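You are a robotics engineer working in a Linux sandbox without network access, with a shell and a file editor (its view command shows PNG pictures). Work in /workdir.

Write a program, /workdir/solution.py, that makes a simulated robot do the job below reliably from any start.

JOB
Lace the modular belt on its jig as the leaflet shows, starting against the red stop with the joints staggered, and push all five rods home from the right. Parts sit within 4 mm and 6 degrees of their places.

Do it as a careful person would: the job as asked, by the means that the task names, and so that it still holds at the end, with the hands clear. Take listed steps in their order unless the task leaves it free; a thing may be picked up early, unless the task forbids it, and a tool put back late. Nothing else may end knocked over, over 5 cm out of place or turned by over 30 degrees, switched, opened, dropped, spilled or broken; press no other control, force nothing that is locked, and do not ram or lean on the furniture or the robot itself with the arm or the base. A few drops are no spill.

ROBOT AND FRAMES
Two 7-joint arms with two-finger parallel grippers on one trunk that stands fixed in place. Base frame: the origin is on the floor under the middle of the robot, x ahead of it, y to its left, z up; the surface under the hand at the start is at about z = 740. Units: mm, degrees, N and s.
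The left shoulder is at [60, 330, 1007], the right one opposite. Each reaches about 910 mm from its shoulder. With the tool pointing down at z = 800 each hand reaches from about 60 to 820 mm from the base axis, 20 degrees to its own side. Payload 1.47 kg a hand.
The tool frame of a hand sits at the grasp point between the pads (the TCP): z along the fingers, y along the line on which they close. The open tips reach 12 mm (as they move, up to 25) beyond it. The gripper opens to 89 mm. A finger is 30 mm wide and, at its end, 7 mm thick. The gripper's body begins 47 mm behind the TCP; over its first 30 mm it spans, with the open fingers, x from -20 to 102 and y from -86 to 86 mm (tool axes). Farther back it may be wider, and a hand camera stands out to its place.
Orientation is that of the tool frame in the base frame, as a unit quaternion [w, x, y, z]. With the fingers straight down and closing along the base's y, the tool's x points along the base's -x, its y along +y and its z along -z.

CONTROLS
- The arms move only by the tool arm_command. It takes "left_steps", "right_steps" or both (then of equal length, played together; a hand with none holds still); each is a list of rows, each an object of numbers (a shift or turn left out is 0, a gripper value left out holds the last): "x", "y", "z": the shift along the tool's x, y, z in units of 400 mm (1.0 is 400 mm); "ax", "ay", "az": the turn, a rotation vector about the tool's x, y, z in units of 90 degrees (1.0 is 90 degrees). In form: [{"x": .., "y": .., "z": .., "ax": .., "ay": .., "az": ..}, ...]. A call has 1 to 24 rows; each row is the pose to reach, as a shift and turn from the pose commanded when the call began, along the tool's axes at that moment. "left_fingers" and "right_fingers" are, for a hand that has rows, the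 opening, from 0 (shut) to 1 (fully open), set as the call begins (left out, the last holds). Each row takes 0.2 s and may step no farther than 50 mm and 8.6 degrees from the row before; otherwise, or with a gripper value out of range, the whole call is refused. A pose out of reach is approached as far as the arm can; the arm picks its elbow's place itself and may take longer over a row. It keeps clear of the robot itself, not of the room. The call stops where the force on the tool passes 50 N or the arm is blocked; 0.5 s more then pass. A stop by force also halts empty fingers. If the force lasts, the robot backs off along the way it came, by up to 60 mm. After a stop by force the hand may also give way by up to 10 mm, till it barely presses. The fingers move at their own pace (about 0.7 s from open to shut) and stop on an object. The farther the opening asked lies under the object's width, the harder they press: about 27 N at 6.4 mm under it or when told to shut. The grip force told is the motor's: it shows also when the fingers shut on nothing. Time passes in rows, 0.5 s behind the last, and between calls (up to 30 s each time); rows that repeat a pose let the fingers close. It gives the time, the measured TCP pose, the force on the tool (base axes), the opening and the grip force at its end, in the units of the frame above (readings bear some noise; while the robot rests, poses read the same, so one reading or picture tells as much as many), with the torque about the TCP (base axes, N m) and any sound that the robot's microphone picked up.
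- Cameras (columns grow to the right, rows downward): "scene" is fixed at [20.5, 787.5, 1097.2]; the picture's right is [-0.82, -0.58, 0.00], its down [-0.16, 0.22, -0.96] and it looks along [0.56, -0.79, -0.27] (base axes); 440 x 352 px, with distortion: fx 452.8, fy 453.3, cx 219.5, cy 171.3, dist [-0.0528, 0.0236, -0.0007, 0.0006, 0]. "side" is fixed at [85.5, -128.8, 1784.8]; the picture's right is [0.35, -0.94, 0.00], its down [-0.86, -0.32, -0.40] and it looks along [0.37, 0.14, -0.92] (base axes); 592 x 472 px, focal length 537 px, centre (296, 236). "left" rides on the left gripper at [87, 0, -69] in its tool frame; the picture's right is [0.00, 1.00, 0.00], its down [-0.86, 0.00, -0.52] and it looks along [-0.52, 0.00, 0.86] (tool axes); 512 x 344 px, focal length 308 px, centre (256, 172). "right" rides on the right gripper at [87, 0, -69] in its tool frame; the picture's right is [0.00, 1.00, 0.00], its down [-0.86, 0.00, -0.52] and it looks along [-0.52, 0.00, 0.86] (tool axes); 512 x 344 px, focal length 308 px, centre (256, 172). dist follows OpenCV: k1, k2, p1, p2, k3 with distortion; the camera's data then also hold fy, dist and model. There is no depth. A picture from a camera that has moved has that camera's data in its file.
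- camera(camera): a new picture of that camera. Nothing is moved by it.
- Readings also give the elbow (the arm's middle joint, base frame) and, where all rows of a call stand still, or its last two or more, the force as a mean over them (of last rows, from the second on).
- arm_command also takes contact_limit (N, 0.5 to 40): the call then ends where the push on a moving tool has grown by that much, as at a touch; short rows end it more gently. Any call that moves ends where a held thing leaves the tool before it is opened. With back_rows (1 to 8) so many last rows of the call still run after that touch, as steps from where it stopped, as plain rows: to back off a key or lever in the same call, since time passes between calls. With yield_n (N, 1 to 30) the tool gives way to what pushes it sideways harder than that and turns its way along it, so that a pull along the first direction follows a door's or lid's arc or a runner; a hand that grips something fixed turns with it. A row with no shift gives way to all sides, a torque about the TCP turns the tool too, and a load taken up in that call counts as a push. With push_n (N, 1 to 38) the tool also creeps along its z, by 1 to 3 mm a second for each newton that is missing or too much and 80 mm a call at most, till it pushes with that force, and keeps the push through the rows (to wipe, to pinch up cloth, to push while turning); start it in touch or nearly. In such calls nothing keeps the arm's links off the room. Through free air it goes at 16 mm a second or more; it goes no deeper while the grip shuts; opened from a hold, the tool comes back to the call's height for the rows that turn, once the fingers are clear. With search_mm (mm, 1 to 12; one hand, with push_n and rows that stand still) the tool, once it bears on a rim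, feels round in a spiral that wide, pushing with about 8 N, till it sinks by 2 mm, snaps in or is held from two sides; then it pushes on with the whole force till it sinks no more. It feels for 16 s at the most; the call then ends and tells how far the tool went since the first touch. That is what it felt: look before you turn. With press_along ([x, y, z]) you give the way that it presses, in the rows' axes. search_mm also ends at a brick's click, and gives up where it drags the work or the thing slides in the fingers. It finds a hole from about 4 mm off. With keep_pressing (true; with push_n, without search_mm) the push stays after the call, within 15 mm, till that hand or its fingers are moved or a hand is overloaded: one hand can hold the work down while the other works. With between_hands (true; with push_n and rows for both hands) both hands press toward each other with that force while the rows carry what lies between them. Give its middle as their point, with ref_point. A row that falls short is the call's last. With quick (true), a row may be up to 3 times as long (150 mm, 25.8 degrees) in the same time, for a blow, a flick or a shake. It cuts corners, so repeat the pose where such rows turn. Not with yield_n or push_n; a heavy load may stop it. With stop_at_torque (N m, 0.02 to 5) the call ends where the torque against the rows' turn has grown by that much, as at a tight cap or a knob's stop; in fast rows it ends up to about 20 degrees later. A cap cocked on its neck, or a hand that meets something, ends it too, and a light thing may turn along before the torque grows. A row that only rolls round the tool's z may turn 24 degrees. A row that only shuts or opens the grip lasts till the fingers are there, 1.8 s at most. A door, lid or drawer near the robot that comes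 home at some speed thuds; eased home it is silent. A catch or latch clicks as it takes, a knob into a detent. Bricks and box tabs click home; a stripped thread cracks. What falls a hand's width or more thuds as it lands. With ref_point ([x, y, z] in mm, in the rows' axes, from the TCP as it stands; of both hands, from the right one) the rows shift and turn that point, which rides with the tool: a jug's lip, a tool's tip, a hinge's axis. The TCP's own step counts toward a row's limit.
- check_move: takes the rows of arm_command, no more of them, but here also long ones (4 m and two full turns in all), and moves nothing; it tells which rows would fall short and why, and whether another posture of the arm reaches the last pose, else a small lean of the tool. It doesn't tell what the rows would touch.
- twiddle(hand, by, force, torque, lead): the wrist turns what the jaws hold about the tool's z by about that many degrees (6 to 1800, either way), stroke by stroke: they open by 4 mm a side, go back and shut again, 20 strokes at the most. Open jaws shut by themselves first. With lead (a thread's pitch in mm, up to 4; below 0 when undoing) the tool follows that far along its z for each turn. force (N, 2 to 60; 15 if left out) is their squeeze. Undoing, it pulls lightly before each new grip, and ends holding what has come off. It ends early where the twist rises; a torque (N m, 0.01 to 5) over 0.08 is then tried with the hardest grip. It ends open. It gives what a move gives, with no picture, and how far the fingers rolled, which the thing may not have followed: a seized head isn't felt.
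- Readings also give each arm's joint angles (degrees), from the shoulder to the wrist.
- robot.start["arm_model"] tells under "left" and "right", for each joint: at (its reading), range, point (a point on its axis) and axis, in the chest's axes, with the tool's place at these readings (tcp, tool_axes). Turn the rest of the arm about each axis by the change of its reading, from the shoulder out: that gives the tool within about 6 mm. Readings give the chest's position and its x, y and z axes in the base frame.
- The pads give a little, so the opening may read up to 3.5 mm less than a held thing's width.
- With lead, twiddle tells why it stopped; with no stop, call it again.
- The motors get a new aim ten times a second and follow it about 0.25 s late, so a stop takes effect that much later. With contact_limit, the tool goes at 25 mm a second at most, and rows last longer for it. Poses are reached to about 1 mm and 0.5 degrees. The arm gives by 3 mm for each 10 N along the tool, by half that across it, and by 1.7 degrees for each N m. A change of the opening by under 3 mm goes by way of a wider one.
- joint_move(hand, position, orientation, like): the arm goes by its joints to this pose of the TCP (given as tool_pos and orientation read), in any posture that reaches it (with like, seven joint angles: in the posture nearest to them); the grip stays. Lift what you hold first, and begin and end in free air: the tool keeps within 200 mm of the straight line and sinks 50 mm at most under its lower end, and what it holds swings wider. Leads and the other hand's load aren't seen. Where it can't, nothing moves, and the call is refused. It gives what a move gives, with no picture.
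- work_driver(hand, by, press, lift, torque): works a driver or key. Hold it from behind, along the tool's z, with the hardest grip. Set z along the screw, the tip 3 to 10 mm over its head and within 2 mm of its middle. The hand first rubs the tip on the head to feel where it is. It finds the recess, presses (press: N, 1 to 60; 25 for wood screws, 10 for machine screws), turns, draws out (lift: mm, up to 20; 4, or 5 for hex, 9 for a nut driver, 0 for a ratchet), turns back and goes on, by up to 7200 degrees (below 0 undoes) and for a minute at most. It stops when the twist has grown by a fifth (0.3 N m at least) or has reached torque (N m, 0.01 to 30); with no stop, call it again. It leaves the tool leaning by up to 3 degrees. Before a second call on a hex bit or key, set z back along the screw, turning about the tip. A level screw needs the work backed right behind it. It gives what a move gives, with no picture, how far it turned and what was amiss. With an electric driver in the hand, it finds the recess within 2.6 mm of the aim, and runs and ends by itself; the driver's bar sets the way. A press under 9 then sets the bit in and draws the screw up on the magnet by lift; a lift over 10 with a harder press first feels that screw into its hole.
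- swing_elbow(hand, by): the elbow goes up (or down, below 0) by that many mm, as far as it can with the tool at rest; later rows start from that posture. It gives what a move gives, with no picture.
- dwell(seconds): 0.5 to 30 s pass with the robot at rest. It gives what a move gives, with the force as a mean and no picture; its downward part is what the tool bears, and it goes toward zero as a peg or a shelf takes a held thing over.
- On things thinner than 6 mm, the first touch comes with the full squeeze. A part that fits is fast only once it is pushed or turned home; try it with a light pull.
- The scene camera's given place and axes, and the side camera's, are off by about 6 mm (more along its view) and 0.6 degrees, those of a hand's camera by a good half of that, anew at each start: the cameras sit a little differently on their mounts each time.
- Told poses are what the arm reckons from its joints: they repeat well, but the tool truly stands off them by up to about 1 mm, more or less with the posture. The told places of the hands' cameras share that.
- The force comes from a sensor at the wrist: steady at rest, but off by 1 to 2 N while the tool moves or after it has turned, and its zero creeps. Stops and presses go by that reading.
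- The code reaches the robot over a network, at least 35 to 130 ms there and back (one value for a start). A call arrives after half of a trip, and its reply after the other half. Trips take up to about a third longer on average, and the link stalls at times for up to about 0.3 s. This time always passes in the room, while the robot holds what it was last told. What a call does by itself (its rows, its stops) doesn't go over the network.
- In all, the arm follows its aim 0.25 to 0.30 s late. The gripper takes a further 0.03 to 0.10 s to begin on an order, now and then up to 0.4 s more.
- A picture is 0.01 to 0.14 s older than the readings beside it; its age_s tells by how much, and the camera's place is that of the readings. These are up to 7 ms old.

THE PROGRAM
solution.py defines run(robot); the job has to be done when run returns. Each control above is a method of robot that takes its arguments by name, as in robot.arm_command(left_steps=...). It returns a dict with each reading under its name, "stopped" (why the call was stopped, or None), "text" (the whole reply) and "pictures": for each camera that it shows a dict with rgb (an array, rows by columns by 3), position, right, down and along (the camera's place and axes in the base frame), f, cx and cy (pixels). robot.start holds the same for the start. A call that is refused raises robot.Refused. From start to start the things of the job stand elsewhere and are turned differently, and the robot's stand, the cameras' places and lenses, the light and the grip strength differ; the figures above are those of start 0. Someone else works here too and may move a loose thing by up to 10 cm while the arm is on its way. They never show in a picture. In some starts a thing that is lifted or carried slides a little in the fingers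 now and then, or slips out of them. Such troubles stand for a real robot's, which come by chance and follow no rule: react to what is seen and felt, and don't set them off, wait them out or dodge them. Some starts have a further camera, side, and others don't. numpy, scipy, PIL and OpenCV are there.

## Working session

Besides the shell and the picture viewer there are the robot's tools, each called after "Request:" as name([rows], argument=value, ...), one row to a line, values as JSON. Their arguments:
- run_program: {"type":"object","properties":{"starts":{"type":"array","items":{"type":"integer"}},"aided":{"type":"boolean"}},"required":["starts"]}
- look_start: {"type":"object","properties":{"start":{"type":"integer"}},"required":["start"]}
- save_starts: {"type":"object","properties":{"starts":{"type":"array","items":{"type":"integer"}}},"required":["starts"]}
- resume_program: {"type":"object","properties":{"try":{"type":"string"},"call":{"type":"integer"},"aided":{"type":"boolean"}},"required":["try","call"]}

Start 0 reads:
time: 0.0
left_tool_pos: [433.9, 161.6, 1054.2]
left_orientation: [-0.001, 0.0, 1.0, 0.001]
left_force: [0.0, 0.0, 0.0]
left_torque: [0.0, 0.0, 0.0]
left_opening: 88.8
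left_grip_force: 0.1
left_joint angles: [40.0, -13.9, -13.9, 116.6, -3.4, 77.0, -152.7]
left_elbow: [51.9, 353.1, 1304.2]
right_tool_pos: [575.1, -262.3, 995.7]
right_orientation: [0.0, 0.001, 1.0, 0.001]
right_force: [0.0, 0.0, 0.0]
right_torque: [0.0, 0.0, 0.0]
right_opening: 88.8
right_grip_force: 0.0
right_joint angles: [-59.6, 37.3, 86.9, 99.5, -37.8, 80.5, -146.2]
right_elbow: [196.0, -459.0, 1237.9]
chest position: [-0.0, -0.2, 1006.9]
chest axes: [[1.0, -0.0002, 0.0], [0.0002, 1.0, 0.0], [0.0, 0.0, 1.0]]
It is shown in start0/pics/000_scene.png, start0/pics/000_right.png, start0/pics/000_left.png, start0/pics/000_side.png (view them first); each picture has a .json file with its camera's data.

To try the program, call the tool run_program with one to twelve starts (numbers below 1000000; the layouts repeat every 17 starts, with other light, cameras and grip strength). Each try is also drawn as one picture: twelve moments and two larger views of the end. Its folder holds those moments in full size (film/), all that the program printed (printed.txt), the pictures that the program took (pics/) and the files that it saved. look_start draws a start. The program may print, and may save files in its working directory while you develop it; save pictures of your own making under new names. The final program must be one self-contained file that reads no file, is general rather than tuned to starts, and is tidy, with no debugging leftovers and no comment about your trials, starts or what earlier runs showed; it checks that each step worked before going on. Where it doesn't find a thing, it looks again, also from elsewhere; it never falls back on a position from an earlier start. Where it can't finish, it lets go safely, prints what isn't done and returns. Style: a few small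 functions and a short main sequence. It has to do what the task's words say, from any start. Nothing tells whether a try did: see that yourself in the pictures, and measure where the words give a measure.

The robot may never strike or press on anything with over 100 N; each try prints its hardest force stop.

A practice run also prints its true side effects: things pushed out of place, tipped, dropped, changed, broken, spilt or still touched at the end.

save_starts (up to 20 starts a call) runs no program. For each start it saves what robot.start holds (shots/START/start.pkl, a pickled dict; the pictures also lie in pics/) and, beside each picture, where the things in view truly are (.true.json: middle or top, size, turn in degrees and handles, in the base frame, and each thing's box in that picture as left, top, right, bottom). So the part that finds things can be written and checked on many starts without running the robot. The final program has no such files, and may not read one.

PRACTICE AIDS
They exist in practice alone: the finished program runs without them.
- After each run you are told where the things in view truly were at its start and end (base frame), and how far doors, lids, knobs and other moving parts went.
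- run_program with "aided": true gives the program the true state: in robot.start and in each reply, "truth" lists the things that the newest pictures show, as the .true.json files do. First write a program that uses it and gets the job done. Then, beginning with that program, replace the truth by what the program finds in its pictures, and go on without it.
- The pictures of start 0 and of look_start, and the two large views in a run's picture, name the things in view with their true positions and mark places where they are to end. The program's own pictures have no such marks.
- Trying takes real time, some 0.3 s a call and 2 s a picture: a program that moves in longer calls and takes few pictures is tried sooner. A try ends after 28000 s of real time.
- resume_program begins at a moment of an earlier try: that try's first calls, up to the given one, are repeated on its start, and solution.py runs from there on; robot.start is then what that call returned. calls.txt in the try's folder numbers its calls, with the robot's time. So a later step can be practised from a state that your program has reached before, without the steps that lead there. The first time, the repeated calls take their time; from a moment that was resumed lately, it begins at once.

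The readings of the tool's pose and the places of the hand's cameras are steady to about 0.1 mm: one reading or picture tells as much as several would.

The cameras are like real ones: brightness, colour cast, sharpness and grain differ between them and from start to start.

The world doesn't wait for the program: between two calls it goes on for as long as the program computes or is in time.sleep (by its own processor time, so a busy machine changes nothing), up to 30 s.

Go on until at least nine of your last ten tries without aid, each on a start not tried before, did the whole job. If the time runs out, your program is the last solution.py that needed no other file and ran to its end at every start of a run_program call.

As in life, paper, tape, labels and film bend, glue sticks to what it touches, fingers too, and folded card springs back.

```bash
cd /workdir; ls -laR . | head -50; cat start0/pics/*.json; nproc; free -g; python3 -c "import cv2,scipy,numpy;print(cv2.__version__,scipy.__version__,numpy.__version__)"
```

```text
.:
total 16
drwxr-xr-x  4 agent agent 4096 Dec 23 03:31 .
drwxr-xr-x 22 root  root  4096 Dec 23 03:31 ..
drwxr-xr-x  2 agent agent 4096 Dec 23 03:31 pics
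drwxr-xr-x  3 agent agent 4096 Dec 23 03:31 start0

./pics:
total 8
drwxr-xr-x 2 agent agent 4096 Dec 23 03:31 .
drwxr-xr-x 4 agent agent 4096 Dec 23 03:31 ..

./start0:
total 12
drwxr-xr-x 3 agent agent 4096 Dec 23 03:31 .
drwxr-xr-x 4 agent agent 4096 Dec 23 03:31 ..
drwxr-xr-x 2 agent agent 4096 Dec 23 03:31 pics

./start0/pics:
total 1220
drwxr-xr-x 2 agent agent   4096 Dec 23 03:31 .
drwxr-xr-x 3 agent agent   4096 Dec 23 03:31 ..
-rw-r--r-- 1 agent agent    195 Jan  1  1970 000_left.json
-rw-r--r-- 1 agent agent 243805 Jan  1  1970 000_left.png
-rw-r--r-- 1 agent agent    196 Jan  1  1970 000_right.json
-rw-r--r-- 1 agent agent 260664 Jan  1  1970 000_right.png
-rw-r--r-- 1 agent agent    271 Jan  1  1970 000_scene.json
-rw-r--r-- 1 agent agent 266815 Jan  1  1970 000_scene.png
-rw-r--r-- 1 agent agent    196 Jan  1  1970 000_side.json
-rw-r--r-- 1 agent agent 444367 Jan  1  1970 000_side.png
{"position": [346.5, 160.8, 1123.4], "right": [0.0006, 1.0, -0.0002], "down": [0.8573, -0.0004, 0.5149], "along": [0.5149, -0.0005, -0.8573], "f": 307.6, "cx": 256.0, "cy": 172.0, "age_s": 0.021}{"position": [488.7, -263.4, 1064.2], "right": [0.0019, 1.0, -0.0001], "down": [0.8563, -0.0017, 0.5166], "along": [0.5166, -0.0011, -0.8563], "f": 307.6, "cx": 256.0, "cy": 172.0, "age_s": 0.036}{"position": [20.5, 787.5, 1097.2], "right": [-0.8162, -0.5777, 0.0], "down": [-0.1557, 0.22, -0.963], "along": [0.5563, -0.786, -0.2696], "f": 452.8, "cx": 219.5, "cy": 171.3, "fy": 453.3, "dist": [-0.0528, 0.0236, -0.0007, 0.0006, 0], "model": "radial", "age_s": 0.076}{"position": [85.5, -128.8, 1784.8], "right": [0.3531, -0.9356, 0.0], "down": [-0.8582, -0.3238, -0.3983], "along": [0.3726, 0.1406, -0.9173], "f": 537.4, "cx": 296.0, "cy": 236.0, "age_s": 0.074}2
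               total        used        free      shared  buff/cache   available
Mem:               3           0           3           0           0           3
Swap:              0           0           0
4.12.0 1.16.1 2.3.5
```

View /workdir/start0/pics/000_scene.png

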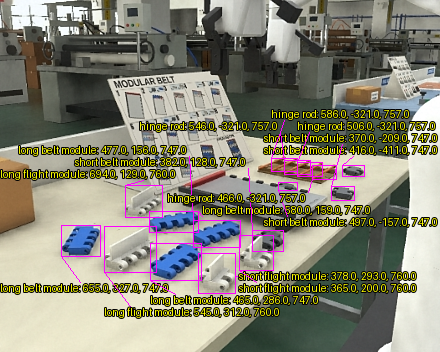

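View /workdir/start0/pics/000_right.png

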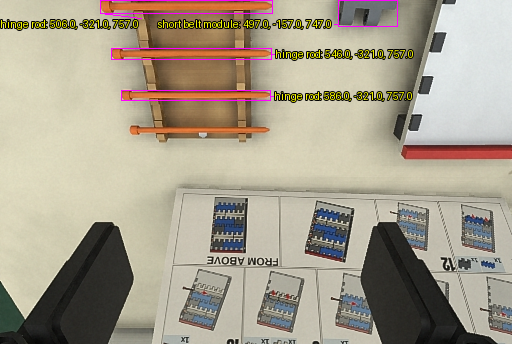

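View /workdir/start0/pics/000_left.png

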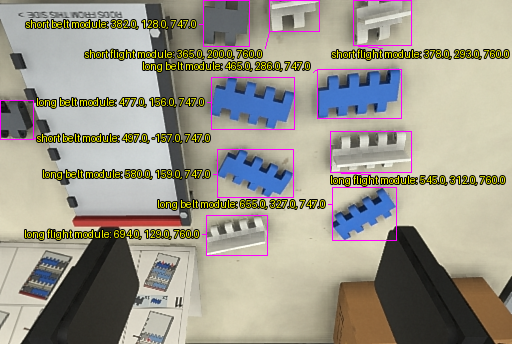

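View /workdir/start0/pics/000_side.png

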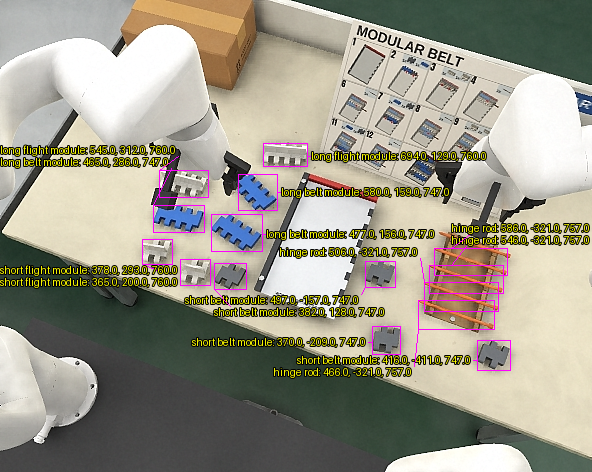

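Request:
save_starts(starts=[0,1,2,3,4,5,6,7,8,9,10,11,12,13,14,15,16])

```text
shots/0: start.pkl, pics/000_scene.true.json, pics/000_right.true.json, pics/000_left.true.json, pics/000_side.true.json
shots/1: start.pkl, pics/000_scene.true.json, pics/000_right.true.json, pics/000_left.true.json, pics/000_side.true.json
shots/2: start.pkl, pics/000_scene.true.json, pics/000_right.true.json, pics/000_left.true.json, pics/000_side.true.json
shots/3: start.pkl, pics/000_scene.true.json, pics/000_right.true.json, pics/000_left.true.json, pics/000_side.true.json
shots/4: start.pkl, pics/000_scene.true.json, pics/000_right.true.json, pics/000_left.true.json, pics/000_side.true.json
shots/5: start.pkl, pics/000_scene.true.json, pics/000_right.true.json, pics/000_left.true.json, pics/000_side.true.json
shots/6: start.pkl, pics/000_scene.true.json, pics/000_right.true.json, pics/000_left.true.json, pics/000_side.true.json
shots/7: start.pkl, pics/000_scene.true.json, pics/000_right.true.json, pics/000_left.true.json, pics/000_side.true.json
shots/8: start.pkl, pics/000_scene.true.json, pics/000_right.true.json, pics/000_left.true.json, pics/000_side.true.json
shots/9: start.pkl, pics/000_scene.true.json, pics/000_right.true.json, pics/000_left.true.json, pics/000_side.true.json
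shots/10: start.pkl, pics/000_scene.true.json, pics/000_right.true.json, pics/000_left.true.json, pics/000_side.true.json
shots/11: start.pkl, pics/000_scene.true.json, pics/000_right.true.json, pics/000_left.true.json, pics/000_side.true.json
shots/12: start.pkl, pics/000_scene.true.json, pics/000_right.true.json, pics/000_left.true.json, pics/000_side.true.json
shots/13: start.pkl, pics/000_scene.true.json, pics/000_right.true.json, pics/000_left.true.json, pics/000_side.true.json
shots/14: start.pkl, pics/000_scene.true.json, pics/000_right.true.json, pics/000_left.true.json, pics/000_side.true.json
shots/15: start.pkl, pics/000_scene.true.json, pics/000_right.true.json, pics/000_left.true.json, pics/000_side.true.json
shots/16: start.pkl, pics/000_scene.true.json, pics/000_right.true.json, pics/000_left.true.json, pics/000_side.true.json
```

```bash
cd /workdir; ls -la shots/0 shots/0/pics; for f in shots/0/pics/*.true.json; do echo $f; cat $f; echo; done; python3 -c "
import pickle
s=pickle.load(open('shots/0/start.pkl','rb'))
for k,v in s.items():
    if k!='pictures': print(k,v)
for k,v in s['pictures'].items(): print(k,{a:(b if a!='rgb' else b.shape) for a,b in v.items()})
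"
```

```text
shots/0:
total 2324
drwxr-xr-x  3 agent agent    4096 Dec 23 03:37 .
drwxr-xr-x 19 agent agent    4096 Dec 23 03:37 ..
drwxr-xr-x  2 agent agent    4096 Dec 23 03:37 pics
-rw-r--r--  1 agent agent 2364800 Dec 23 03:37 start.pkl

shots/0/pics:
total 1200
drwxr-xr-x 2 agent agent   4096 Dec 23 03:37 .
drwxr-xr-x 3 agent agent   4096 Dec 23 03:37 ..
-rw-r--r-- 1 agent agent    195 Jan  1  1970 000_left.json
-rw-r--r-- 1 agent agent 230436 Jan  1  1970 000_left.png
-rw-r--r-- 1 agent agent   2642 Jan  1  1970 000_left.true.json
-rw-r--r-- 1 agent agent    196 Jan  1  1970 000_right.json
-rw-r--r-- 1 agent agent 264578 Jan  1  1970 000_right.png
-rw-r--r-- 1 agent agent   2473 Jan  1  1970 000_right.true.json
-rw-r--r-- 1 agent agent    271 Jan  1  1970 000_scene.json
-rw-r--r-- 1 agent agent 247608 Jan  1  1970 000_scene.png
-rw-r--r-- 1 agent agent   2829 Jan  1  1970 000_scene.true.json
-rw-r--r-- 1 agent agent    196 Jan  1  1970 000_side.json
-rw-r--r-- 1 agent agent 435328 Jan  1  1970 000_side.png
-rw-r--r-- 1 agent agent   2801 Jan  1  1970 000_side.true.json
shots/0/pics/000_left.true.json
{"time_s": 0.0, "things": [{"name": "long belt module", "centre": [655.0, 327.0, 747.0], "size": [95.0, 52.0, 14.0], "yaw": -52.0, "tilt": 0, "foot_top_z": [740.0, 754.0], "box": [332, 187, 396, 240]}, {"name": "short belt module", "centre": [416.0, -411.0, 747.0], "size": [47.0, 52.0, 14.0], "yaw": -97.0, "tilt": 0, "foot_top_z": [740.0, 754.0]}, {"name": "short flight module", "centre": [378.0, 293.0, 760.0], "size": [47.0, 52.0, 39.0], "yaw": -79.0, "tilt": 0, "foot_top_z": [740.0, 779.0], "box": [353, 0, 411, 45]}, {"name": "long flight module", "centre": [694.0, 129.0, 760.0], "size": [95.0, 52.0, 39.0], "yaw": -75.0, "tilt": 0, "foot_top_z": [740.0, 779.0], "box":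 [206, 215, 267, 255]}, {"name": "long belt module", "centre": [580.0, 159.0, 747.0], "size": [95.0, 52.0, 14.0], "yaw": -118.0, "tilt": 0, "foot_top_z": [740.0, 754.0], "box": [217, 149, 293, 197]}, {"name": "short belt module", "centre": [497.0, -157.0, 747.0], "size": [47.0, 52.0, 14.0], "yaw": -92.0, "tilt": 0, "foot_top_z": [740.0, 754.0], "box": [0, 100, 33, 139]}, {"name": "short belt module", "centre": [370.0, -209.0, 747.0], "size": [47.0, 52.0, 14.0], "yaw": -80.0, "tilt": 0, "foot_top_z": [740.0, 754.0]}, {"name": "long belt module", "centre": [465.0, 286.0, 747.0], "size": [95.0, 52.0, 14.0], "yaw": -84.0, "tilt": 0, "foot_top_z": [740.0, 754.0], "box": [317, 69, 401, 118]}, {"name": "long flight module", "centre": [545.0, 312.0, 760.0], "size": [95.0, 52.0, 39.0], "yaw": -84.0, "tilt": 0, "foot_top_z": [740.0, 779.0], "box": [330, 131, 411, 172]}, {"name": "short flight module", "centre": [365.0, 200.0, 760.0], "size": [47.0, 52.0, 39.0], "yaw": -82.0, "tilt": 0, "foot_top_z": [740.0, 779.0], "box": [269, 0, 319, 31]}, {"name": "short belt module", "centre": [382.0, 128.0, 747.0], "size": [47.0, 52.0, 14.0], "yaw": -95.0, "tilt": 0, "foot_top_z": [740.0, 754.0], "box": [203, 0, 249, 46]}, {"name": "long belt module", "centre": [477.0, 156.0, 747.0], "size": [95.0, 52.0, 14.0], "yaw": -104.0, "tilt": 0, "foot_top_z": [740.0, 754.0], "box": [211, 77, 294, 129]}, {"name": "hinge rod", "centre": [466.0, -321.0, 757.0], "size": [10.0, 10.0, 151.0], "yaw": 180.0, "tilt": 90, "foot_top_z": [751.0, 763.0]}, {"name": "hinge rod", "centre": [506.0, -321.0, 757.0], "size": [10.0, 10.0, 151.0], "yaw": 180.0, "tilt": 90, "foot_top_z": [751.0, 763.0]}, {"name": "hinge rod", "centre": [546.0, -321.0, 757.0], "size": [10.0, 10.0, 151.0], "yaw": 180.0, "tilt": 90, "foot_top_z":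 [751.0, 763.0]}, {"name": "hinge rod", "centre": [586.0, -321.0, 757.0], "size": [10.0, 10.0, 151.0], "yaw": 180.0, "tilt": 90, "foot_top_z": [751.0, 763.0]}]}
shots/0/pics/000_right.true.json
{"time_s": 0.0, "things": [{"name": "long belt module", "centre": [655.0, 327.0, 747.0], "size": [95.0, 52.0, 14.0], "yaw": -52.0, "tilt": 0, "foot_top_z": [740.0, 754.0]}, {"name": "short belt module", "centre": [416.0, -411.0, 747.0], "size": [47.0, 52.0, 14.0], "yaw": -97.0, "tilt": 0, "foot_top_z": [740.0, 754.0]}, {"name": "short flight module", "centre": [378.0, 293.0, 760.0], "size": [47.0, 52.0, 39.0], "yaw": -79.0, "tilt": 0, "foot_top_z": [740.0, 779.0]}, {"name": "long flight module", "centre": [694.0, 129.0, 760.0], "size": [95.0, 52.0, 39.0], "yaw": -75.0, "tilt": 0, "foot_top_z": [740.0, 779.0]}, {"name": "long belt module", "centre": [580.0, 159.0, 747.0], "size": [95.0, 52.0, 14.0], "yaw": -118.0, "tilt": 0, "foot_top_z": [740.0, 754.0]}, {"name": "short belt module", "centre": [497.0, -157.0, 747.0], "size": [47.0, 52.0, 14.0], "yaw": -92.0, "tilt": 0, "foot_top_z": [740.0, 754.0], "box": [338, 0, 397, 26]}, {"name": "short belt module", "centre": [370.0, -209.0, 747.0], "size": [47.0, 52.0, 14.0], "yaw": -80.0, "tilt": 0, "foot_top_z": [740.0, 754.0]}, {"name": "long belt module", "centre": [465.0, 286.0, 747.0], "size": [95.0, 52.0, 14.0], "yaw": -84.0, "tilt": 0, "foot_top_z": [740.0, 754.0]}, {"name": "long flight module", "centre": [545.0, 312.0, 760.0], "size": [95.0, 52.0, 39.0], "yaw": -84.0, "tilt": 0, "foot_top_z": [740.0, 779.0]}, {"name": "short flight module", "centre": [365.0, 200.0, 760.0], "size": [47.0, 52.0, 39.0], "yaw": -82.0, "tilt": 0, "foot_top_z": [740.0, 779.0]}, {"name": "short belt module", "centre": [382.0, 128.0, 747.0], "size": [47.0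, 52.0, 14.0], "yaw": -95.0, "tilt": 0, "foot_top_z": [740.0, 754.0]}, {"name": "long belt module", "centre": [477.0, 156.0, 747.0], "size": [95.0, 52.0, 14.0], "yaw": -104.0, "tilt": 0, "foot_top_z": [740.0, 754.0]}, {"name": "hinge rod", "centre": [466.0, -321.0, 757.0], "size": [10.0, 10.0, 151.0], "yaw": 180.0, "tilt": 90, "foot_top_z": [751.0, 763.0]}, {"name": "hinge rod", "centre": [506.0, -321.0, 757.0], "size": [10.0, 10.0, 151.0], "yaw": 180.0, "tilt": 90, "foot_top_z": [751.0, 763.0], "box": [100, 0, 272, 13]}, {"name": "hinge rod", "centre": [546.0, -321.0, 757.0], "size": [10.0, 10.0, 151.0], "yaw": 180.0, "tilt": 90, "foot_top_z": [751.0, 763.0], "box": [111, 48, 271, 59]}, {"name": "hinge rod", "centre": [586.0, -321.0, 757.0], "size": [10.0, 10.0, 151.0], "yaw": 180.0, "tilt": 90, "foot_top_z": [751.0, 763.0], "box": [121, 90, 270, 100]}]}
shots/0/pics/000_scene.true.json
{"time_s": 0.0, "things": [{"name": "long belt module", "centre": [655.0, 327.0, 747.0], "size": [95.0, 52.0, 14.0], "yaw": -52.0, "tilt": 0, "foot_top_z": [740.0, 754.0], "box": [61, 225, 100, 256]}, {"name": "short belt module", "centre": [416.0, -411.0, 747.0], "size": [47.0, 52.0, 14.0], "yaw": -97.0, "tilt": 0, "foot_top_z": [740.0, 754.0], "box": [342, 165, 364, 176]}, {"name": "short flight module", "centre": [378.0, 293.0, 760.0], "size": [47.0, 52.0, 39.0], "yaw": -79.0, "tilt": 0, "foot_top_z": [740.0, 779.0], "box": [198, 253, 235, 293]}, {"name": "long flight module", "centre": [694.0, 129.0, 760.0], "size": [95.0, 52.0, 39.0], "yaw": -75.0, "tilt": 0, "foot_top_z": [740.0, 779.0], "box": [125, 185, 162, 217]}, {"name": "long belt module", "centre": [580.0, 159.0, 747.0], "size": [95.0, 52.0, 14.0], "yaw": -118.0, "tilt": 0, "foot_top_z": [740.0, 754.0], "box": [149, 211, 198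, 232]}, {"name": "short belt module", "centre": [497.0, -157.0, 747.0], "size": [47.0, 52.0, 14.0], "yaw": -92.0, "tilt": 0, "foot_top_z": [740.0, 754.0], "box": [278, 182, 297, 190]}, {"name": "short belt module", "centre": [370.0, -209.0, 747.0], "size": [47.0, 52.0, 14.0], "yaw": -80.0, "tilt": 0, "foot_top_z": [740.0, 754.0], "box": [331, 186, 354, 200]}, {"name": "long belt module", "centre": [465.0, 286.0, 747.0], "size": [95.0, 52.0, 14.0], "yaw": -84.0, "tilt": 0, "foot_top_z": [740.0, 754.0], "box": [150, 243, 201, 280]}, {"name": "long flight module", "centre": [545.0, 312.0, 760.0], "size": [95.0, 52.0, 39.0], "yaw": -84.0, "tilt": 0, "foot_top_z": [740.0, 779.0], "box": [104, 226, 156, 272]}, {"name": "short flight module", "centre": [365.0, 200.0, 760.0], "size": [47.0, 52.0, 39.0], "yaw": -82.0, "tilt": 0, "foot_top_z": [740.0, 779.0], "box": [239, 235, 273, 270]}, {"name": "short belt module", "centre": [382.0, 128.0, 747.0], "size": [47.0, 52.0, 14.0], "yaw": -95.0, "tilt": 0, "foot_top_z": [740.0, 754.0], "box": [252, 230, 283, 251]}, {"name": "long belt module", "centre": [477.0, 156.0, 747.0], "size": [95.0, 52.0, 14.0], "yaw": -104.0, "tilt": 0, "foot_top_z": [740.0, 754.0], "box": [193, 220, 240, 247]}, {"name": "hinge rod", "centre": [466.0, -321.0, 757.0], "size": [10.0, 10.0, 151.0], "yaw": 180.0, "tilt": 90, "foot_top_z": [751.0, 763.0], "box": [312, 165, 336, 179]}, {"name": "hinge rod", "centre": [506.0, -321.0, 757.0], "size": [10.0, 10.0, 151.0], "yaw": 180.0, "tilt": 90, "foot_top_z": [751.0, 763.0], "box": [297, 162, 322, 176]}, {"name": "hinge rod", "centre": [546.0, -321.0, 757.0], "size": [10.0, 10.0, 151.0], "yaw": 180.0, "tilt": 90, "foot_top_z": [751.0, 763.0], "box": [284, 160, 310, 174]}, {"name": "hinge rod", "centre": [586.0, -321.0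, 757.0], "size": [10.0, 10.0, 151.0], "yaw": 180.0, "tilt": 90, "foot_top_z": [751.0, 763.0], "box": [271, 158, 297, 171]}]}
shots/0/pics/000_side.true.json
{"time_s": 0.0, "things": [{"name": "long belt module", "centre": [655.0, 327.0, 747.0], "size": [95.0, 52.0, 14.0], "yaw": -52.0, "tilt": 0, "foot_top_z": [740.0, 754.0]}, {"name": "short belt module", "centre": [416.0, -411.0, 747.0], "size": [47.0, 52.0, 14.0], "yaw": -97.0, "tilt": 0, "foot_top_z": [740.0, 754.0], "box": [477, 340, 510, 370]}, {"name": "short flight module", "centre": [378.0, 293.0, 760.0], "size": [47.0, 52.0, 39.0], "yaw": -79.0, "tilt": 0, "foot_top_z": [740.0, 779.0], "box": [142, 239, 172, 264]}, {"name": "long flight module", "centre": [694.0, 129.0, 760.0], "size": [95.0, 52.0, 39.0], "yaw": -75.0, "tilt": 0, "foot_top_z": [740.0, 779.0], "box": [263, 143, 307, 166]}, {"name": "long belt module", "centre": [580.0, 159.0, 747.0], "size": [95.0, 52.0, 14.0], "yaw": -118.0, "tilt": 0, "foot_top_z": [740.0, 754.0], "box": [238, 174, 277, 210]}, {"name": "short belt module", "centre": [497.0, -157.0, 747.0], "size": [47.0, 52.0, 14.0], "yaw": -92.0, "tilt": 0, "foot_top_z": [740.0, 754.0], "box": [365, 261, 395, 287]}, {"name": "short belt module", "centre": [370.0, -209.0, 747.0], "size": [47.0, 52.0, 14.0], "yaw": -80.0, "tilt": 0, "foot_top_z": [740.0, 754.0], "box": [372, 326, 400, 354]}, {"name": "long belt module", "centre": [465.0, 286.0, 747.0], "size": [95.0, 52.0, 14.0], "yaw": -84.0, "tilt": 0, "foot_top_z": [740.0, 754.0], "box": [153, 205, 204, 232]}, {"name": "long flight module", "centre": [545.0, 312.0, 760.0], "size": [95.0, 52.0, 39.0], "yaw": -84.0, "tilt": 0, "foot_top_z": [740.0, 779.0], "box": [159, 170, 208, 197]}, {"name": "short flight module", "centre": [365.0, 200.0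, 760.0], "size": [47.0, 52.0, 39.0], "yaw": -82.0, "tilt": 0, "foot_top_z": [740.0, 779.0], "box": [180, 259, 210, 285]}, {"name": "short belt module", "centre": [382.0, 128.0, 747.0], "size": [47.0, 52.0, 14.0], "yaw": -95.0, "tilt": 0, "foot_top_z": [740.0, 754.0], "box": [214, 263, 246, 289]}, {"name": "long belt module", "centre": [477.0, 156.0, 747.0], "size": [95.0, 52.0, 14.0], "yaw": -104.0, "tilt": 0, "foot_top_z": [740.0, 754.0], "box": [211, 214, 262, 251]}, {"name": "hinge rod", "centre": [466.0, -321.0, 757.0], "size": [10.0, 10.0, 151.0], "yaw": 180.0, "tilt": 90, "foot_top_z": [751.0, 763.0], "box": [418, 300, 494, 329]}, {"name": "hinge rod", "centre": [506.0, -321.0, 757.0], "size": [10.0, 10.0, 151.0], "yaw": 180.0, "tilt": 90, "foot_top_z": [751.0, 763.0], "box": [424, 282, 498, 311]}, {"name": "hinge rod", "centre": [546.0, -321.0, 757.0], "size": [10.0, 10.0, 151.0], "yaw": 180.0, "tilt": 90, "foot_top_z": [751.0, 763.0], "box": [429, 265, 503, 293]}, {"name": "hinge rod", "centre": [586.0, -321.0, 757.0], "size": [10.0, 10.0, 151.0], "yaw": 180.0, "tilt": 90, "foot_top_z": [751.0, 763.0], "box": [434, 248, 507, 275]}]}
stopped None
text time: 0.0
left_tool_pos: [433.9, 161.6, 1054.2]
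left_orientation: [-0.001, 0.0, 1.0, 0.001]
left_force: [0.0, 0.0, 0.0]
left_torque: [0.0, 0.0, 0.0]
left_opening: 88.8
left_grip_force: 0.1
left_joint angles: [40.0, -13.9, -13.9, 116.6, -3.4, 77.0, -152.7]
left_elbow: [51.9, 353.1, 1304.2]
right_tool_pos: [575.1, -262.3, 995.7]
right_orientation: [0.0, 0.001, 1.0, 0.001]
right_force: [0.0, 0.0, 0.0]
right_torque: [0.0, 0.0, 0.0]
right_opening: 88.8
right_grip_force: 0.0
right_joint angles: [-59.6, 37.3, 86.9, 99.5, -37.8, 80.5, -146.2]
right_elbow: [196.0, -459.0, 1237.9]
chest position: [-0.0, -0.2, 1006.9]
chest axes: [[1.0, -0.0002, 0.0], [0.0002, 1.0, 0.0], [0.0, 0.0, 1.0]]
time 0.0
left_tool_pos [433.9, 161.6, 1054.2]
left_orientation [-0.001, 0.0, 1.0, 0.001]
left_force [0.0, 0.0, 0.0]
left_torque [0.0, 0.0, 0.0]
left_opening 88.8
left_grip_force 0.1
left_joint angles [40.0, -13.9, -13.9, 116.6, -3.4, 77.0, -152.7]
left_elbow [51.9, 353.1, 1304.2]
right_tool_pos [575.1, -262.3, 995.7]
right_orientation [0.0, 0.001, 1.0, 0.001]
right_force [0.0, 0.0, 0.0]
right_torque [0.0, 0.0, 0.0]
right_opening 88.8
right_grip_force 0.0
right_joint angles [-59.6, 37.3, 86.9, 99.5, -37.8, 80.5, -146.2]
right_elbow [196.0, -459.0, 1237.9]
chest position [-0.0, -0.2, 1006.9]
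chest axes [[1.0, -0.0002, 0.0], [0.0002, 1.0, 0.0], [0.0, 0.0, 1.0]]
arm_model {'left': {'at': [39.97, -13.86, -13.88, 116.61, -3.4, 76.97, -152.72], 'range': [[-175.0, 175.0], [-116.0, 118.0], [-175.0, 175.0], [-3.0, 181.0], [-175.0, 175.0], [-95.0, 178.0], [-175.0, 175.0]], 'point': [[60.0, 330.0, 0.0], [60.0, 330.0, 0.0], [6.2, 375.1, 284.5], [52.2, 353.0, 296.7], [366.5, 196.3, 294.3], [366.5, 196.3, 294.3], [433.9, 161.6, 197.2]], 'axis': [[0.0, 0.0, -1.0], [0.6423, 0.7664, 0.0], [0.1836, -0.1539, -0.9709], [0.445, 0.8937, -0.0575], [-0.8659, 0.4458, 0.227], [0.4578, 0.8891, 0.0003], [0.0012, -0.001, 1.0]], 'slides': [False, False, False, False, False, False, False], 'tcp': [433.8, 161.7, 47.4], 'tool_axes': [[-1.0, -0.0005, 0.0012], [-0.0005, 1.0, 0.001], [-0.0012, 0.001, -1.0]]}, 'right': {'at': [-59.62, 37.35, 86.95, 99.5, -37.84, 80.54, -146.19], 'range': [[-175.0, 175.0], [-116.0, 118.0], [-175.0, 175.0], [-3.0, 181.0], [-175.0, 175.0], [-95.0, 178.0], [-175.0, 175.0]], 'point': [[60.0, -330.0, 0.0], [60.0, -330.0, 0.0], [149.9, -483.3, 232.9], [196.2, -458.7, 231.2], [511.9, -304.9, 235.7], [511.9, -304.9, 235.7], [575.1, -262.5, 138.8]], 'axis': [[0.0, 0.0, 1.0], [0.8627, 0.5057, 0.0], [0.3068, -0.5233, 0.795], [-0.3555, 0.7118, 0.6058], [0.8201, 0.5484, -0.1631], [-0.5558, 0.8313, 0.0007], [0.0006, 0.0013, -1.0]], 'slides': [False, False, False, False, False, False, False], 'tcp': [575.2, -262.4, -11.0], 'tool_axes': [[-1.0, 0.0007, -0.0006], [0.0007, 1.0, 0.0013], [0.0006, 0.0013, -1.0]]}}
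scene {'position': array([  20.5,  787.5, 1097.2]), 'right': array([-0.8162, -0.5777,  0.    ]), 'down': array([-0.1557,  0.22  , -0.963 ]), 'along': array([ 0.5563, -0.786 , -0.2696]), 'f': 452.8, 'cx': 219.5, 'cy': 171.3, 'fy': 453.3, 'dist': array([-0.0528,  0.0236, -0.0007,  0.0006,  0.    ]), 'model': 'radial', 'age_s': 0.076, 'rgb': (352, 440, 3)}
right {'position': array([ 488.7, -263.4, 1064.2]), 'right': array([ 1.9e-03,  1.0e+00, -1.0e-04]), 'down': array([ 0.8563, -0.0017,  0.5166]), 'along': array([ 0.5166, -0.0011, -0.8563]), 'f': 307.6, 'cx': 256.0, 'cy': 172.0, 'age_s': 0.036, 'rgb': (344, 512, 3)}
left {'position': array([ 346.5,  160.8, 1123.4]), 'right': array([ 6.e-04,  1.e+00, -2.e-04]), 'down': array([ 8.573e-01, -4.000e-04,  5.149e-01]), 'along': array([ 5.149e-01, -5.000e-04, -8.573e-01]), 'f': 307.6, 'cx': 256.0, 'cy': 172.0, 'age_s': 0.021, 'rgb': (344, 512, 3)}
side {'position': array([  85.5, -128.8, 1784.8]), 'right': array([ 0.3531, -0.9356,  0.    ]), 'down': array([-0.8582, -0.3238, -0.3983]), 'along': array([ 0.3726,  0.1406, -0.9173]), 'f': 537.4, 'cx': 296.0, 'cy': 236.0, 'age_s': 0.074, 'rgb': (472, 592, 3)}
```

```bash
cd /workdir; mkdir -p w; cat > w/ov.py <<'E'
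import pickle,json,glob,cv2,numpy as np
ims=[]
for i in range(17):
    s=pickle.load(open(f'shots/{i}/start.pkl','rb'))
    t=json.load(open(f'shots/{i}/pics/000_left.true.json'))['things']
    print(i,s['left_tool_pos'],s['right_tool_pos'],s['left_orientation'],s['right_orientation'],s['chest position'],list(s['pictures']), s['left_joint angles'],s['right_joint angles'])
    print('    scene',s['pictures']['scene']['position'],'side',s['pictures'].get('side',{}).get('position'), s['pictures']['left']['f'], s['pictures']['right']['f'])
    for x in t: print('    ',x['name'],x['centre'],x['size'],x['yaw'],x['tilt'])
    ims.append(s['pictures']['side']['rgb'][...,::-1] if 'side' in s['pictures'] else np.zeros((472,592,3),np.uint8))
ims.append(ims[0]*0)
for k in range(3):
    cv2.imwrite(f'w/side{k}.png',np.vstack([np.hstack(ims[k*6+r*3:k*6+r*3+3]) for r in range(2)]))
E
python3 w/ov.py > w/ov.txt; grep -v module w/ov.txt | grep -v rod; sed -n 19,75p w/ov.txt
```

```text
0 [433.9, 161.6, 1054.2] [575.1, -262.3, 995.7] [-0.001, 0.0, 1.0, 0.001] [0.0, 0.001, 1.0, 0.001] [-0.0, -0.2, 1006.9] ['scene', 'right', 'left', 'side'] [40.0, -13.9, -13.9, 116.6, -3.4, 77.0, -152.7] [-59.6, 37.3, 86.9, 99.5, -37.8, 80.5, -146.2]
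    scene [  20.5  787.5 1097.2] side [  85.5 -128.8 1784.8] 307.6 307.6
1 [377.3, 106.9, 1076.0] [434.1, -161.2, 1055.1] [0.0, 0.0, 1.0, 0.0] [0.001, 0.001, 1.0, 0.0] [0.1, -0.1, 1007.3] ['scene', 'right', 'left', 'side'] [44.1, -17.9, -7.6, 117.1, -2.4, 80.6, -142.6] [85.4, -23.4, -50.7, 115.9, -18.2, 79.9, -139.5]
    scene [ 194.4  737.  1281.9] side [ 767.4  -39.7 1777.8] 307.6 307.6
2 [445.4, 128.1, 1003.5] [437.7, -150.7, 1056.9] [-0.001, -0.001, 1.0, 0.0] [0.001, 0.0, 1.0, 0.0] [0.1, -0.1, 1007.2] ['scene', 'right', 'left', 'side'] [47.8, -8.3, -19.0, 119.4, -2.8, 68.5, -149.9] [86.4, -21.1, -51.5, 114.3, -16.7, 79.6, -140.0]
    scene [ 117.2  838.1 1112. ] side [ 643.  -111.4 2177.2] 307.6 307.6
3 [433.4, 161.8, 1027.9] [417.1, -200.6, 1045.7] [0.0, -0.001, 1.0, 0.0] [0.001, 0.001, 1.0, 0.0] [-0.0, -0.0, 1007.0] ['scene', 'right', 'left', 'side'] [39.7, -13.7, -13.9, 120.8, -3.4, 72.6, -152.8] [80.8, -32.0, -47.7, 122.3, -23.4, 81.2, -138.4]
    scene [ 317.4  852.4 1172.5] side [ 736.4  147.8 1782.1] 307.6 307.6
4 [421.5, 189.4, 1033.1] [482.1, -279.4, 1012.6] [-0.001, -0.001, 1.0, 0.0] [0.0, 0.0, 1.0, -0.001] [-0.0, -0.0, 1007.1] ['scene', 'right', 'left', 'side'] [38.8, -18.2, -15.2, 123.8, -4.9, 74.0, -154.3] [72.1, -20.4, -57.4, 119.5, -18.0, 72.6, -158.1]
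    scene [  271.4 -1237.3  1162.3] side [ 293.8  -80.4 1824.7] 307.6 307.6
5 [355.8, 163.3, 1095.1] [420.9, -191.6, 1042.3] [0.0, 0.0, 1.0, 0.0] [0.0, 0.001, 1.0, -0.001] [0.0, 0.1, 1007.0] ['scene', 'right', 'left', 'side'] [61.2, -29.7, -23.4, 121.0, -11.4, 86.7, -138.7] [82.1, -30.1, -48.7, 121.7, -22.6, 80.2, -138.3]
    scene [-108.  1459.5 1426.1] side [ 564.1 -159.7 1818.3] 307.6 307.6
6 [439.7, 144.1, 1045.0] [424.3, -185.1, 1065.1] [-0.001, 0.0, 1.0, 0.001] [0.001, 0.001, 1.0, 0.0] [-0.0, 0.1, 1007.1] ['scene', 'right', 'left', 'side'] [40.4, -11.3, -13.0, 115.8, -2.6, 75.3, -151.7] [82.5, -28.3, -48.0, 117.3, -20.8, 82.9, -139.1]
    scene [ 219.3  824.5 1277.4] side [ 637.8  363.2 2124.6] 307.6 307.6
7 [442.5, 135.3, 1046.1] [430.3, -171.8, 1013.6] [0.0, 0.0, 1.0, 0.0] [0.0, 0.001, 1.0, 0.0] [0.1, -0.1, 1007.0] ['scene', 'right', 'left', 'side'] [48.4, -10.4, -19.6, 114.4, -3.6, 75.4, -150.0] [82.4, -24.4, -50.7, 123.5, -19.5, 73.5, -139.9]
    scene [ 252.6  838.  1164.4] side [ 544.4 -250.8 1796.4] 307.6 307.6
8 [464.9, 205.2, 993.0] [395.6, -239.5, 1102.5] [0.0, 0.0, 1.0, 0.0] [0.002, -0.001, 1.0, 0.0] [0.1, -0.1, 1007.2] ['scene', 'right', 'left', 'side'] [80.9, -19.3, -57.3, 122.6, -17.4, 69.1, -148.5] [77.2, -38.6, -41.7, 117.4, -24.8, 92.9, -139.2]
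    scene [ 322.7  847.  1156.4] side [ 154.6   51.4 1793.6] 307.6 307.6
9 [365.6, 141.5, 1096.0] [424.0, -256.8, 1015.6] [0.0, 0.0, 1.0, -0.001] [0.001, 0.001, 1.0, 0.001] [-0.2, -0.1, 1006.9] ['scene', 'right', 'left', 'side'] [61.2, -25.3, -22.7, 118.0, -9.4, 85.6, -138.8] [87.4, -47.0, -56.0, 126.7, -37.5, 85.3, -134.3]
    scene [ 389.9 1135.8 1431.3] side [ 374.2  339.9 1767. ] 307.6 307.6
10 [475.5, 123.5, 1038.3] [418.7, -197.7, 1077.6] [0.0, 0.0, 1.0, 0.0] [0.0, 0.001, 1.0, 0.0] [0.1, -0.1, 1007.2] ['scene', 'right', 'left', 'side'] [22.4, -3.1, 3.9, 108.7, 0.2, 74.4, -153.7] [80.9, -30.4, -46.2, 116.7, -21.5, 85.7, -139.3]
    scene [ 150.8  799.7 1182.8] side [ 664.2  414.7 2086. ] 307.6 307.6
11 [425.0, 182.6, 1024.1] [399.4, -233.6, 1054.9] [0.0, 0.0, 1.0, 0.0] [0.001, 0.001, 1.0, 0.0] [-0.2, -0.1, 1006.9] ['scene', 'right', 'left', 'side'] [38.9, -17.0, -14.9, 124.3, -4.5, 72.2, -154.0] [76.2, -38.5, -44.1, 124.9, -25.8, 85.3, -138.7]
    scene [ 146.3 -829.3 1221.5] side [ 685.7  -71.3 1805.3] 307.6 307.6
12 [425.3, 182.4, 1066.4] [425.0, -182.4, 1040.9] [0.0, 0.0, 1.0, 0.0] [0.0, 0.0, 1.0, -0.001] [-0.1, -0.1, 1007.0] ['scene', 'right', 'left', 'side'] [38.9, -17.1, -14.4, 117.5, -4.3, 79.1, -154.1] [81.6, -27.3, -48.6, 120.8, -20.6, 78.8, -139.5]
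    scene [ 315.  -870.4 1262.3] side [ 742.7   63.3 1793.8] 307.6 307.6
13 [445.2, 125.8, 1023.1] [576.7, -328.8, 1018.6] [0.0, 0.0, 1.0, 0.0] [0.001, 0.001, 1.0, 0.0] [0.1, 0.1, 1006.9] ['scene', 'right', 'left', 'side'] [40.7, -8.3, -11.9, 116.6, -1.8, 71.6, -150.6] [112.7, -41.6, -87.6, 96.6, -41.7, 86.6, -151.0]
    scene [ -49.8 1048.6 1417.7] side [ 294.4   59.6 1828.2] 307.6 307.6
14 [440.2, 141.6, 1010.6] [412.6, -210.5, 1066.6] [0.0, 0.001, 1.0, 0.0] [0.0, 0.001, 1.0, -0.001] [-0.1, 0.0, 1006.9] ['scene', 'right', 'left', 'side'] [40.1, -10.4, -12.7, 120.6, -2.4, 69.6, -151.7] [79.3, -33.2, -45.6, 120.1, -23.2, 85.0, -139.0]
    scene [ 104.8  782.1 1139.6] side [ 480.4 -353.7 2129.2] 307.6 307.6
15 [365.2, 141.0, 1082.1] [428.7, -174.1, 1064.4] [-0.001, -0.001, 1.0, 0.0] [0.001, 0.0, 1.0, -0.001] [0.0, 0.0, 1007.2] ['scene', 'right', 'left', 'side'] [61.4, -25.6, -23.0, 120.4, -9.8, 83.6, -138.4] [83.8, -26.0, -49.0, 116.0, -19.6, 82.1, -139.4]
    scene [ 117.2  781.4 1218.5] side [ 672.3   59.7 1802.7] 307.6 307.6
16 [429.2, 172.6, 996.3] [502.1, -276.6, 996.5] [0.0, 0.0, 1.0, 0.0] [0.0, 0.0, 1.0, 0.0] [0.0, -0.0, 1007.0] ['scene', 'right', 'left', 'side'] [38.8, -14.6, -14.4, 126.8, -3.9, 67.4, -153.6] [79.5, -15.9, -66.5, 117.9, -15.6, 69.3, -160.5]
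    scene [ 183.3  845.6 1128.1] side [ 515.6  133.6 2179.6] 307.6 307.6
1 [377.3, 106.9, 1076.0] [434.1, -161.2, 1055.1] [0.0, 0.0, 1.0, 0.0] [0.001, 0.001, 1.0, 0.0] [0.1, -0.1, 1007.3] ['scene', 'right', 'left', 'side'] [44.1, -17.9, -7.6, 117.1, -2.4, 80.6, -142.6] [85.4, -23.4, -50.7, 115.9, -18.2, 79.9, -139.5]
    scene [ 194.4  737.  1281.9] side [ 767.4  -39.7 1777.8] 307.6 307.6
     long belt module [671.0, 294.0, 747.0] [95.0, 52.0, 14.0] -90.0 0
     short belt module [396.0, -406.0, 747.0] [47.0, 52.0, 14.0] -89.0 0
     short flight module [347.0, 335.0, 760.0] [47.0, 52.0, 39.0] -91.0 0
     long flight module [662.0, 154.0, 760.0] [95.0, 52.0, 39.0] -117.0 0
     long belt module [560.0, 102.0, 747.0] [95.0, 52.0, 14.0] -80.0 0
     short belt module [465.0, -154.0, 747.0] [47.0, 52.0, 14.0] -83.0 0
     short belt module [357.0, -176.0, 747.0] [47.0, 52.0, 14.0] -87.0 0
     long belt module [459.0, 326.0, 747.0] [95.0, 52.0, 14.0] -92.0 0
     long flight module [546.0, 277.0, 760.0] [95.0, 52.0, 39.0] -77.0 0
     short flight module [441.0, 228.0, 760.0] [47.0, 52.0, 39.0] -92.0 0
     short belt module [357.0, 113.0, 747.0] [47.0, 52.0, 14.0] -118.0 0
     long belt module [459.0, 107.0, 747.0] [95.0, 52.0, 14.0] -85.0 0
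     hinge rod [466.0, -321.0, 757.0] [10.0, 10.0, 151.0] 180.0 90
     hinge rod [506.0, -321.0, 757.0] [10.0, 10.0, 151.0] 180.0 90
     hinge rod [546.0, -321.0, 757.0] [10.0, 10.0, 151.0] 180.0 90
     hinge rod [586.0, -321.0, 757.0] [10.0, 10.0, 151.0] 180.0 90
2 [445.4, 128.1, 1003.5] [437.7, -150.7, 1056.9] [-0.001, -0.001, 1.0, 0.0] [0.001, 0.0, 1.0, 0.0] [0.1, -0.1, 1007.2] ['scene', 'right', 'left', 'side'] [47.8, -8.3, -19.0, 119.4, -2.8, 68.5, -149.9] [86.4, -21.1, -51.5, 114.3, -16.7, 79.6, -140.0]
    scene [ 117.2  838.1 1112. ] side [ 643.  -111.4 2177.2] 307.6 307.6
     long belt module [644.0, 322.0, 747.0] [95.0, 52.0, 14.0] -100.0 0
     short belt module [401.0, -397.0, 747.0] [47.0, 52.0, 14.0] -69.0 0
     short flight module [375.0, 319.0, 760.0] [47.0, 52.0, 39.0] -91.0 0
     long flight module [658.0, 171.0, 760.0] [95.0, 52.0, 39.0] -81.0 0
     long belt module [556.0, 139.0, 747.0] [95.0, 52.0, 14.0] -96.0 0
     short belt module [352.0, -292.0, 747.0] [47.0, 52.0, 14.0] -96.0 0
     short belt module [489.0, -167.0, 747.0] [47.0, 52.0, 14.0] -65.0 0
     long belt module [460.0, 273.0, 747.0] [95.0, 52.0, 14.0] -96.0 0
     long flight module [563.0, 336.0, 760.0] [95.0, 52.0, 39.0] -93.0 0
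     short flight module [363.0, 244.0, 760.0] [47.0, 52.0, 39.0] -89.0 0
     short belt module [378.0, 131.0, 747.0] [47.0, 52.0, 14.0] -95.0 0
     long belt module [462.0, 109.0, 747.0] [95.0, 52.0, 14.0] -88.0 0
     hinge rod [466.0, -321.0, 757.0] [10.0, 10.0, 151.0] 180.0 90
     hinge rod [506.0, -321.0, 757.0] [10.0, 10.0, 151.0] 180.0 90
     hinge rod [546.0, -321.0, 757.0] [10.0, 10.0, 151.0] 180.0 90
     hinge rod [586.0, -321.0, 757.0] [10.0, 10.0, 151.0] 180.0 90
3 [433.4, 161.8, 1027.9] [417.1, -200.6, 1045.7] [0.0, -0.001, 1.0, 0.0] [0.001, 0.001, 1.0, 0.0] [-0.0, -0.0, 1007.0] ['scene', 'right', 'left', 'side'] [39.7, -13.7, -13.9, 120.8, -3.4, 72.6, -152.8] [80.8, -32.0, -47.7, 122.3, -23.4, 81.2, -138.4]
    scene [ 317.4  852.4 1172.5] side [ 736.4  147.8 1782.1] 307.6 307.6
     long belt module [638.0, 256.0, 747.0] [95.0, 52.0, 14.0] -67.0 0
     short belt module [385.0, -353.0, 747.0] [47.0, 52.0, 14.0] -95.0 0
     short flight module [369.0, 316.0, 760.0] [47.0, 52.0, 39.0] -69.0 0
     long flight module [668.0, 134.0, 760.0] [95.0, 52.0, 39.0] -88.0 0
     long belt module [540.0, 117.0, 747.0] [95.0, 52.0, 14.0] -88.0 0
     short belt module [469.0, -172.0, 747.0] [47.0, 52.0, 14.0] -85.0 0
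     short belt module [392.0, -191.0, 747.0] [47.0, 52.0, 14.0] -79.0 0
     long belt module [466.0, 320.0, 747.0] [95.0, 52.0, 14.0] -93.0 0
     long flight module [543.0, 275.0, 760.0] [95.0, 52.0, 39.0] -98.0 0
     short flight module [369.0, 243.0, 760.0] [47.0, 52.0, 39.0] -87.0 0
     short belt module [368.0, 119.0, 747.0] [47.0, 52.0, 14.0] -68.0 0
     long belt module [458.0, 185.0, 747.0] [95.0, 52.0, 14.0] -84.0 0
     hinge rod [466.0, -321.0, 757.0] [10.0, 10.0, 151.0] 180.0 90
     hinge rod [506.0, -321.0, 757.0] [10.0, 10.0, 151.0] 180.0 90
     hinge rod [546.0, -321.0, 757.0] [10.0, 10.0, 151.0] 180.0 90
     hinge rod [586.0, -321.0, 757.0] [10.0, 10.0, 151.0] 180.0 90
4 [421.5, 189.4, 1033.1] [482.1, -279.4, 1012.6] [-0.001, -0.001, 1.0, 0.0] [0.0, 0.0, 1.0, -0.001] [-0.0, -0.0, 1007.1] ['scene', 'right', 'left', 'side'] [38.8, -18.2, -15.2, 123.8, -4.9, 74.0, -154.3] [72.1, -20.4, -57.4, 119.5, -18.0, 72.6, -158.1]
    scene [  271.4 -1237.3  1162.3] side [ 293.8  -80.4 1824.7] 307.6 307.6
     long belt module [654.0, 319.0, 747.0] [95.0, 52.0, 14.0] -63.0 0
```

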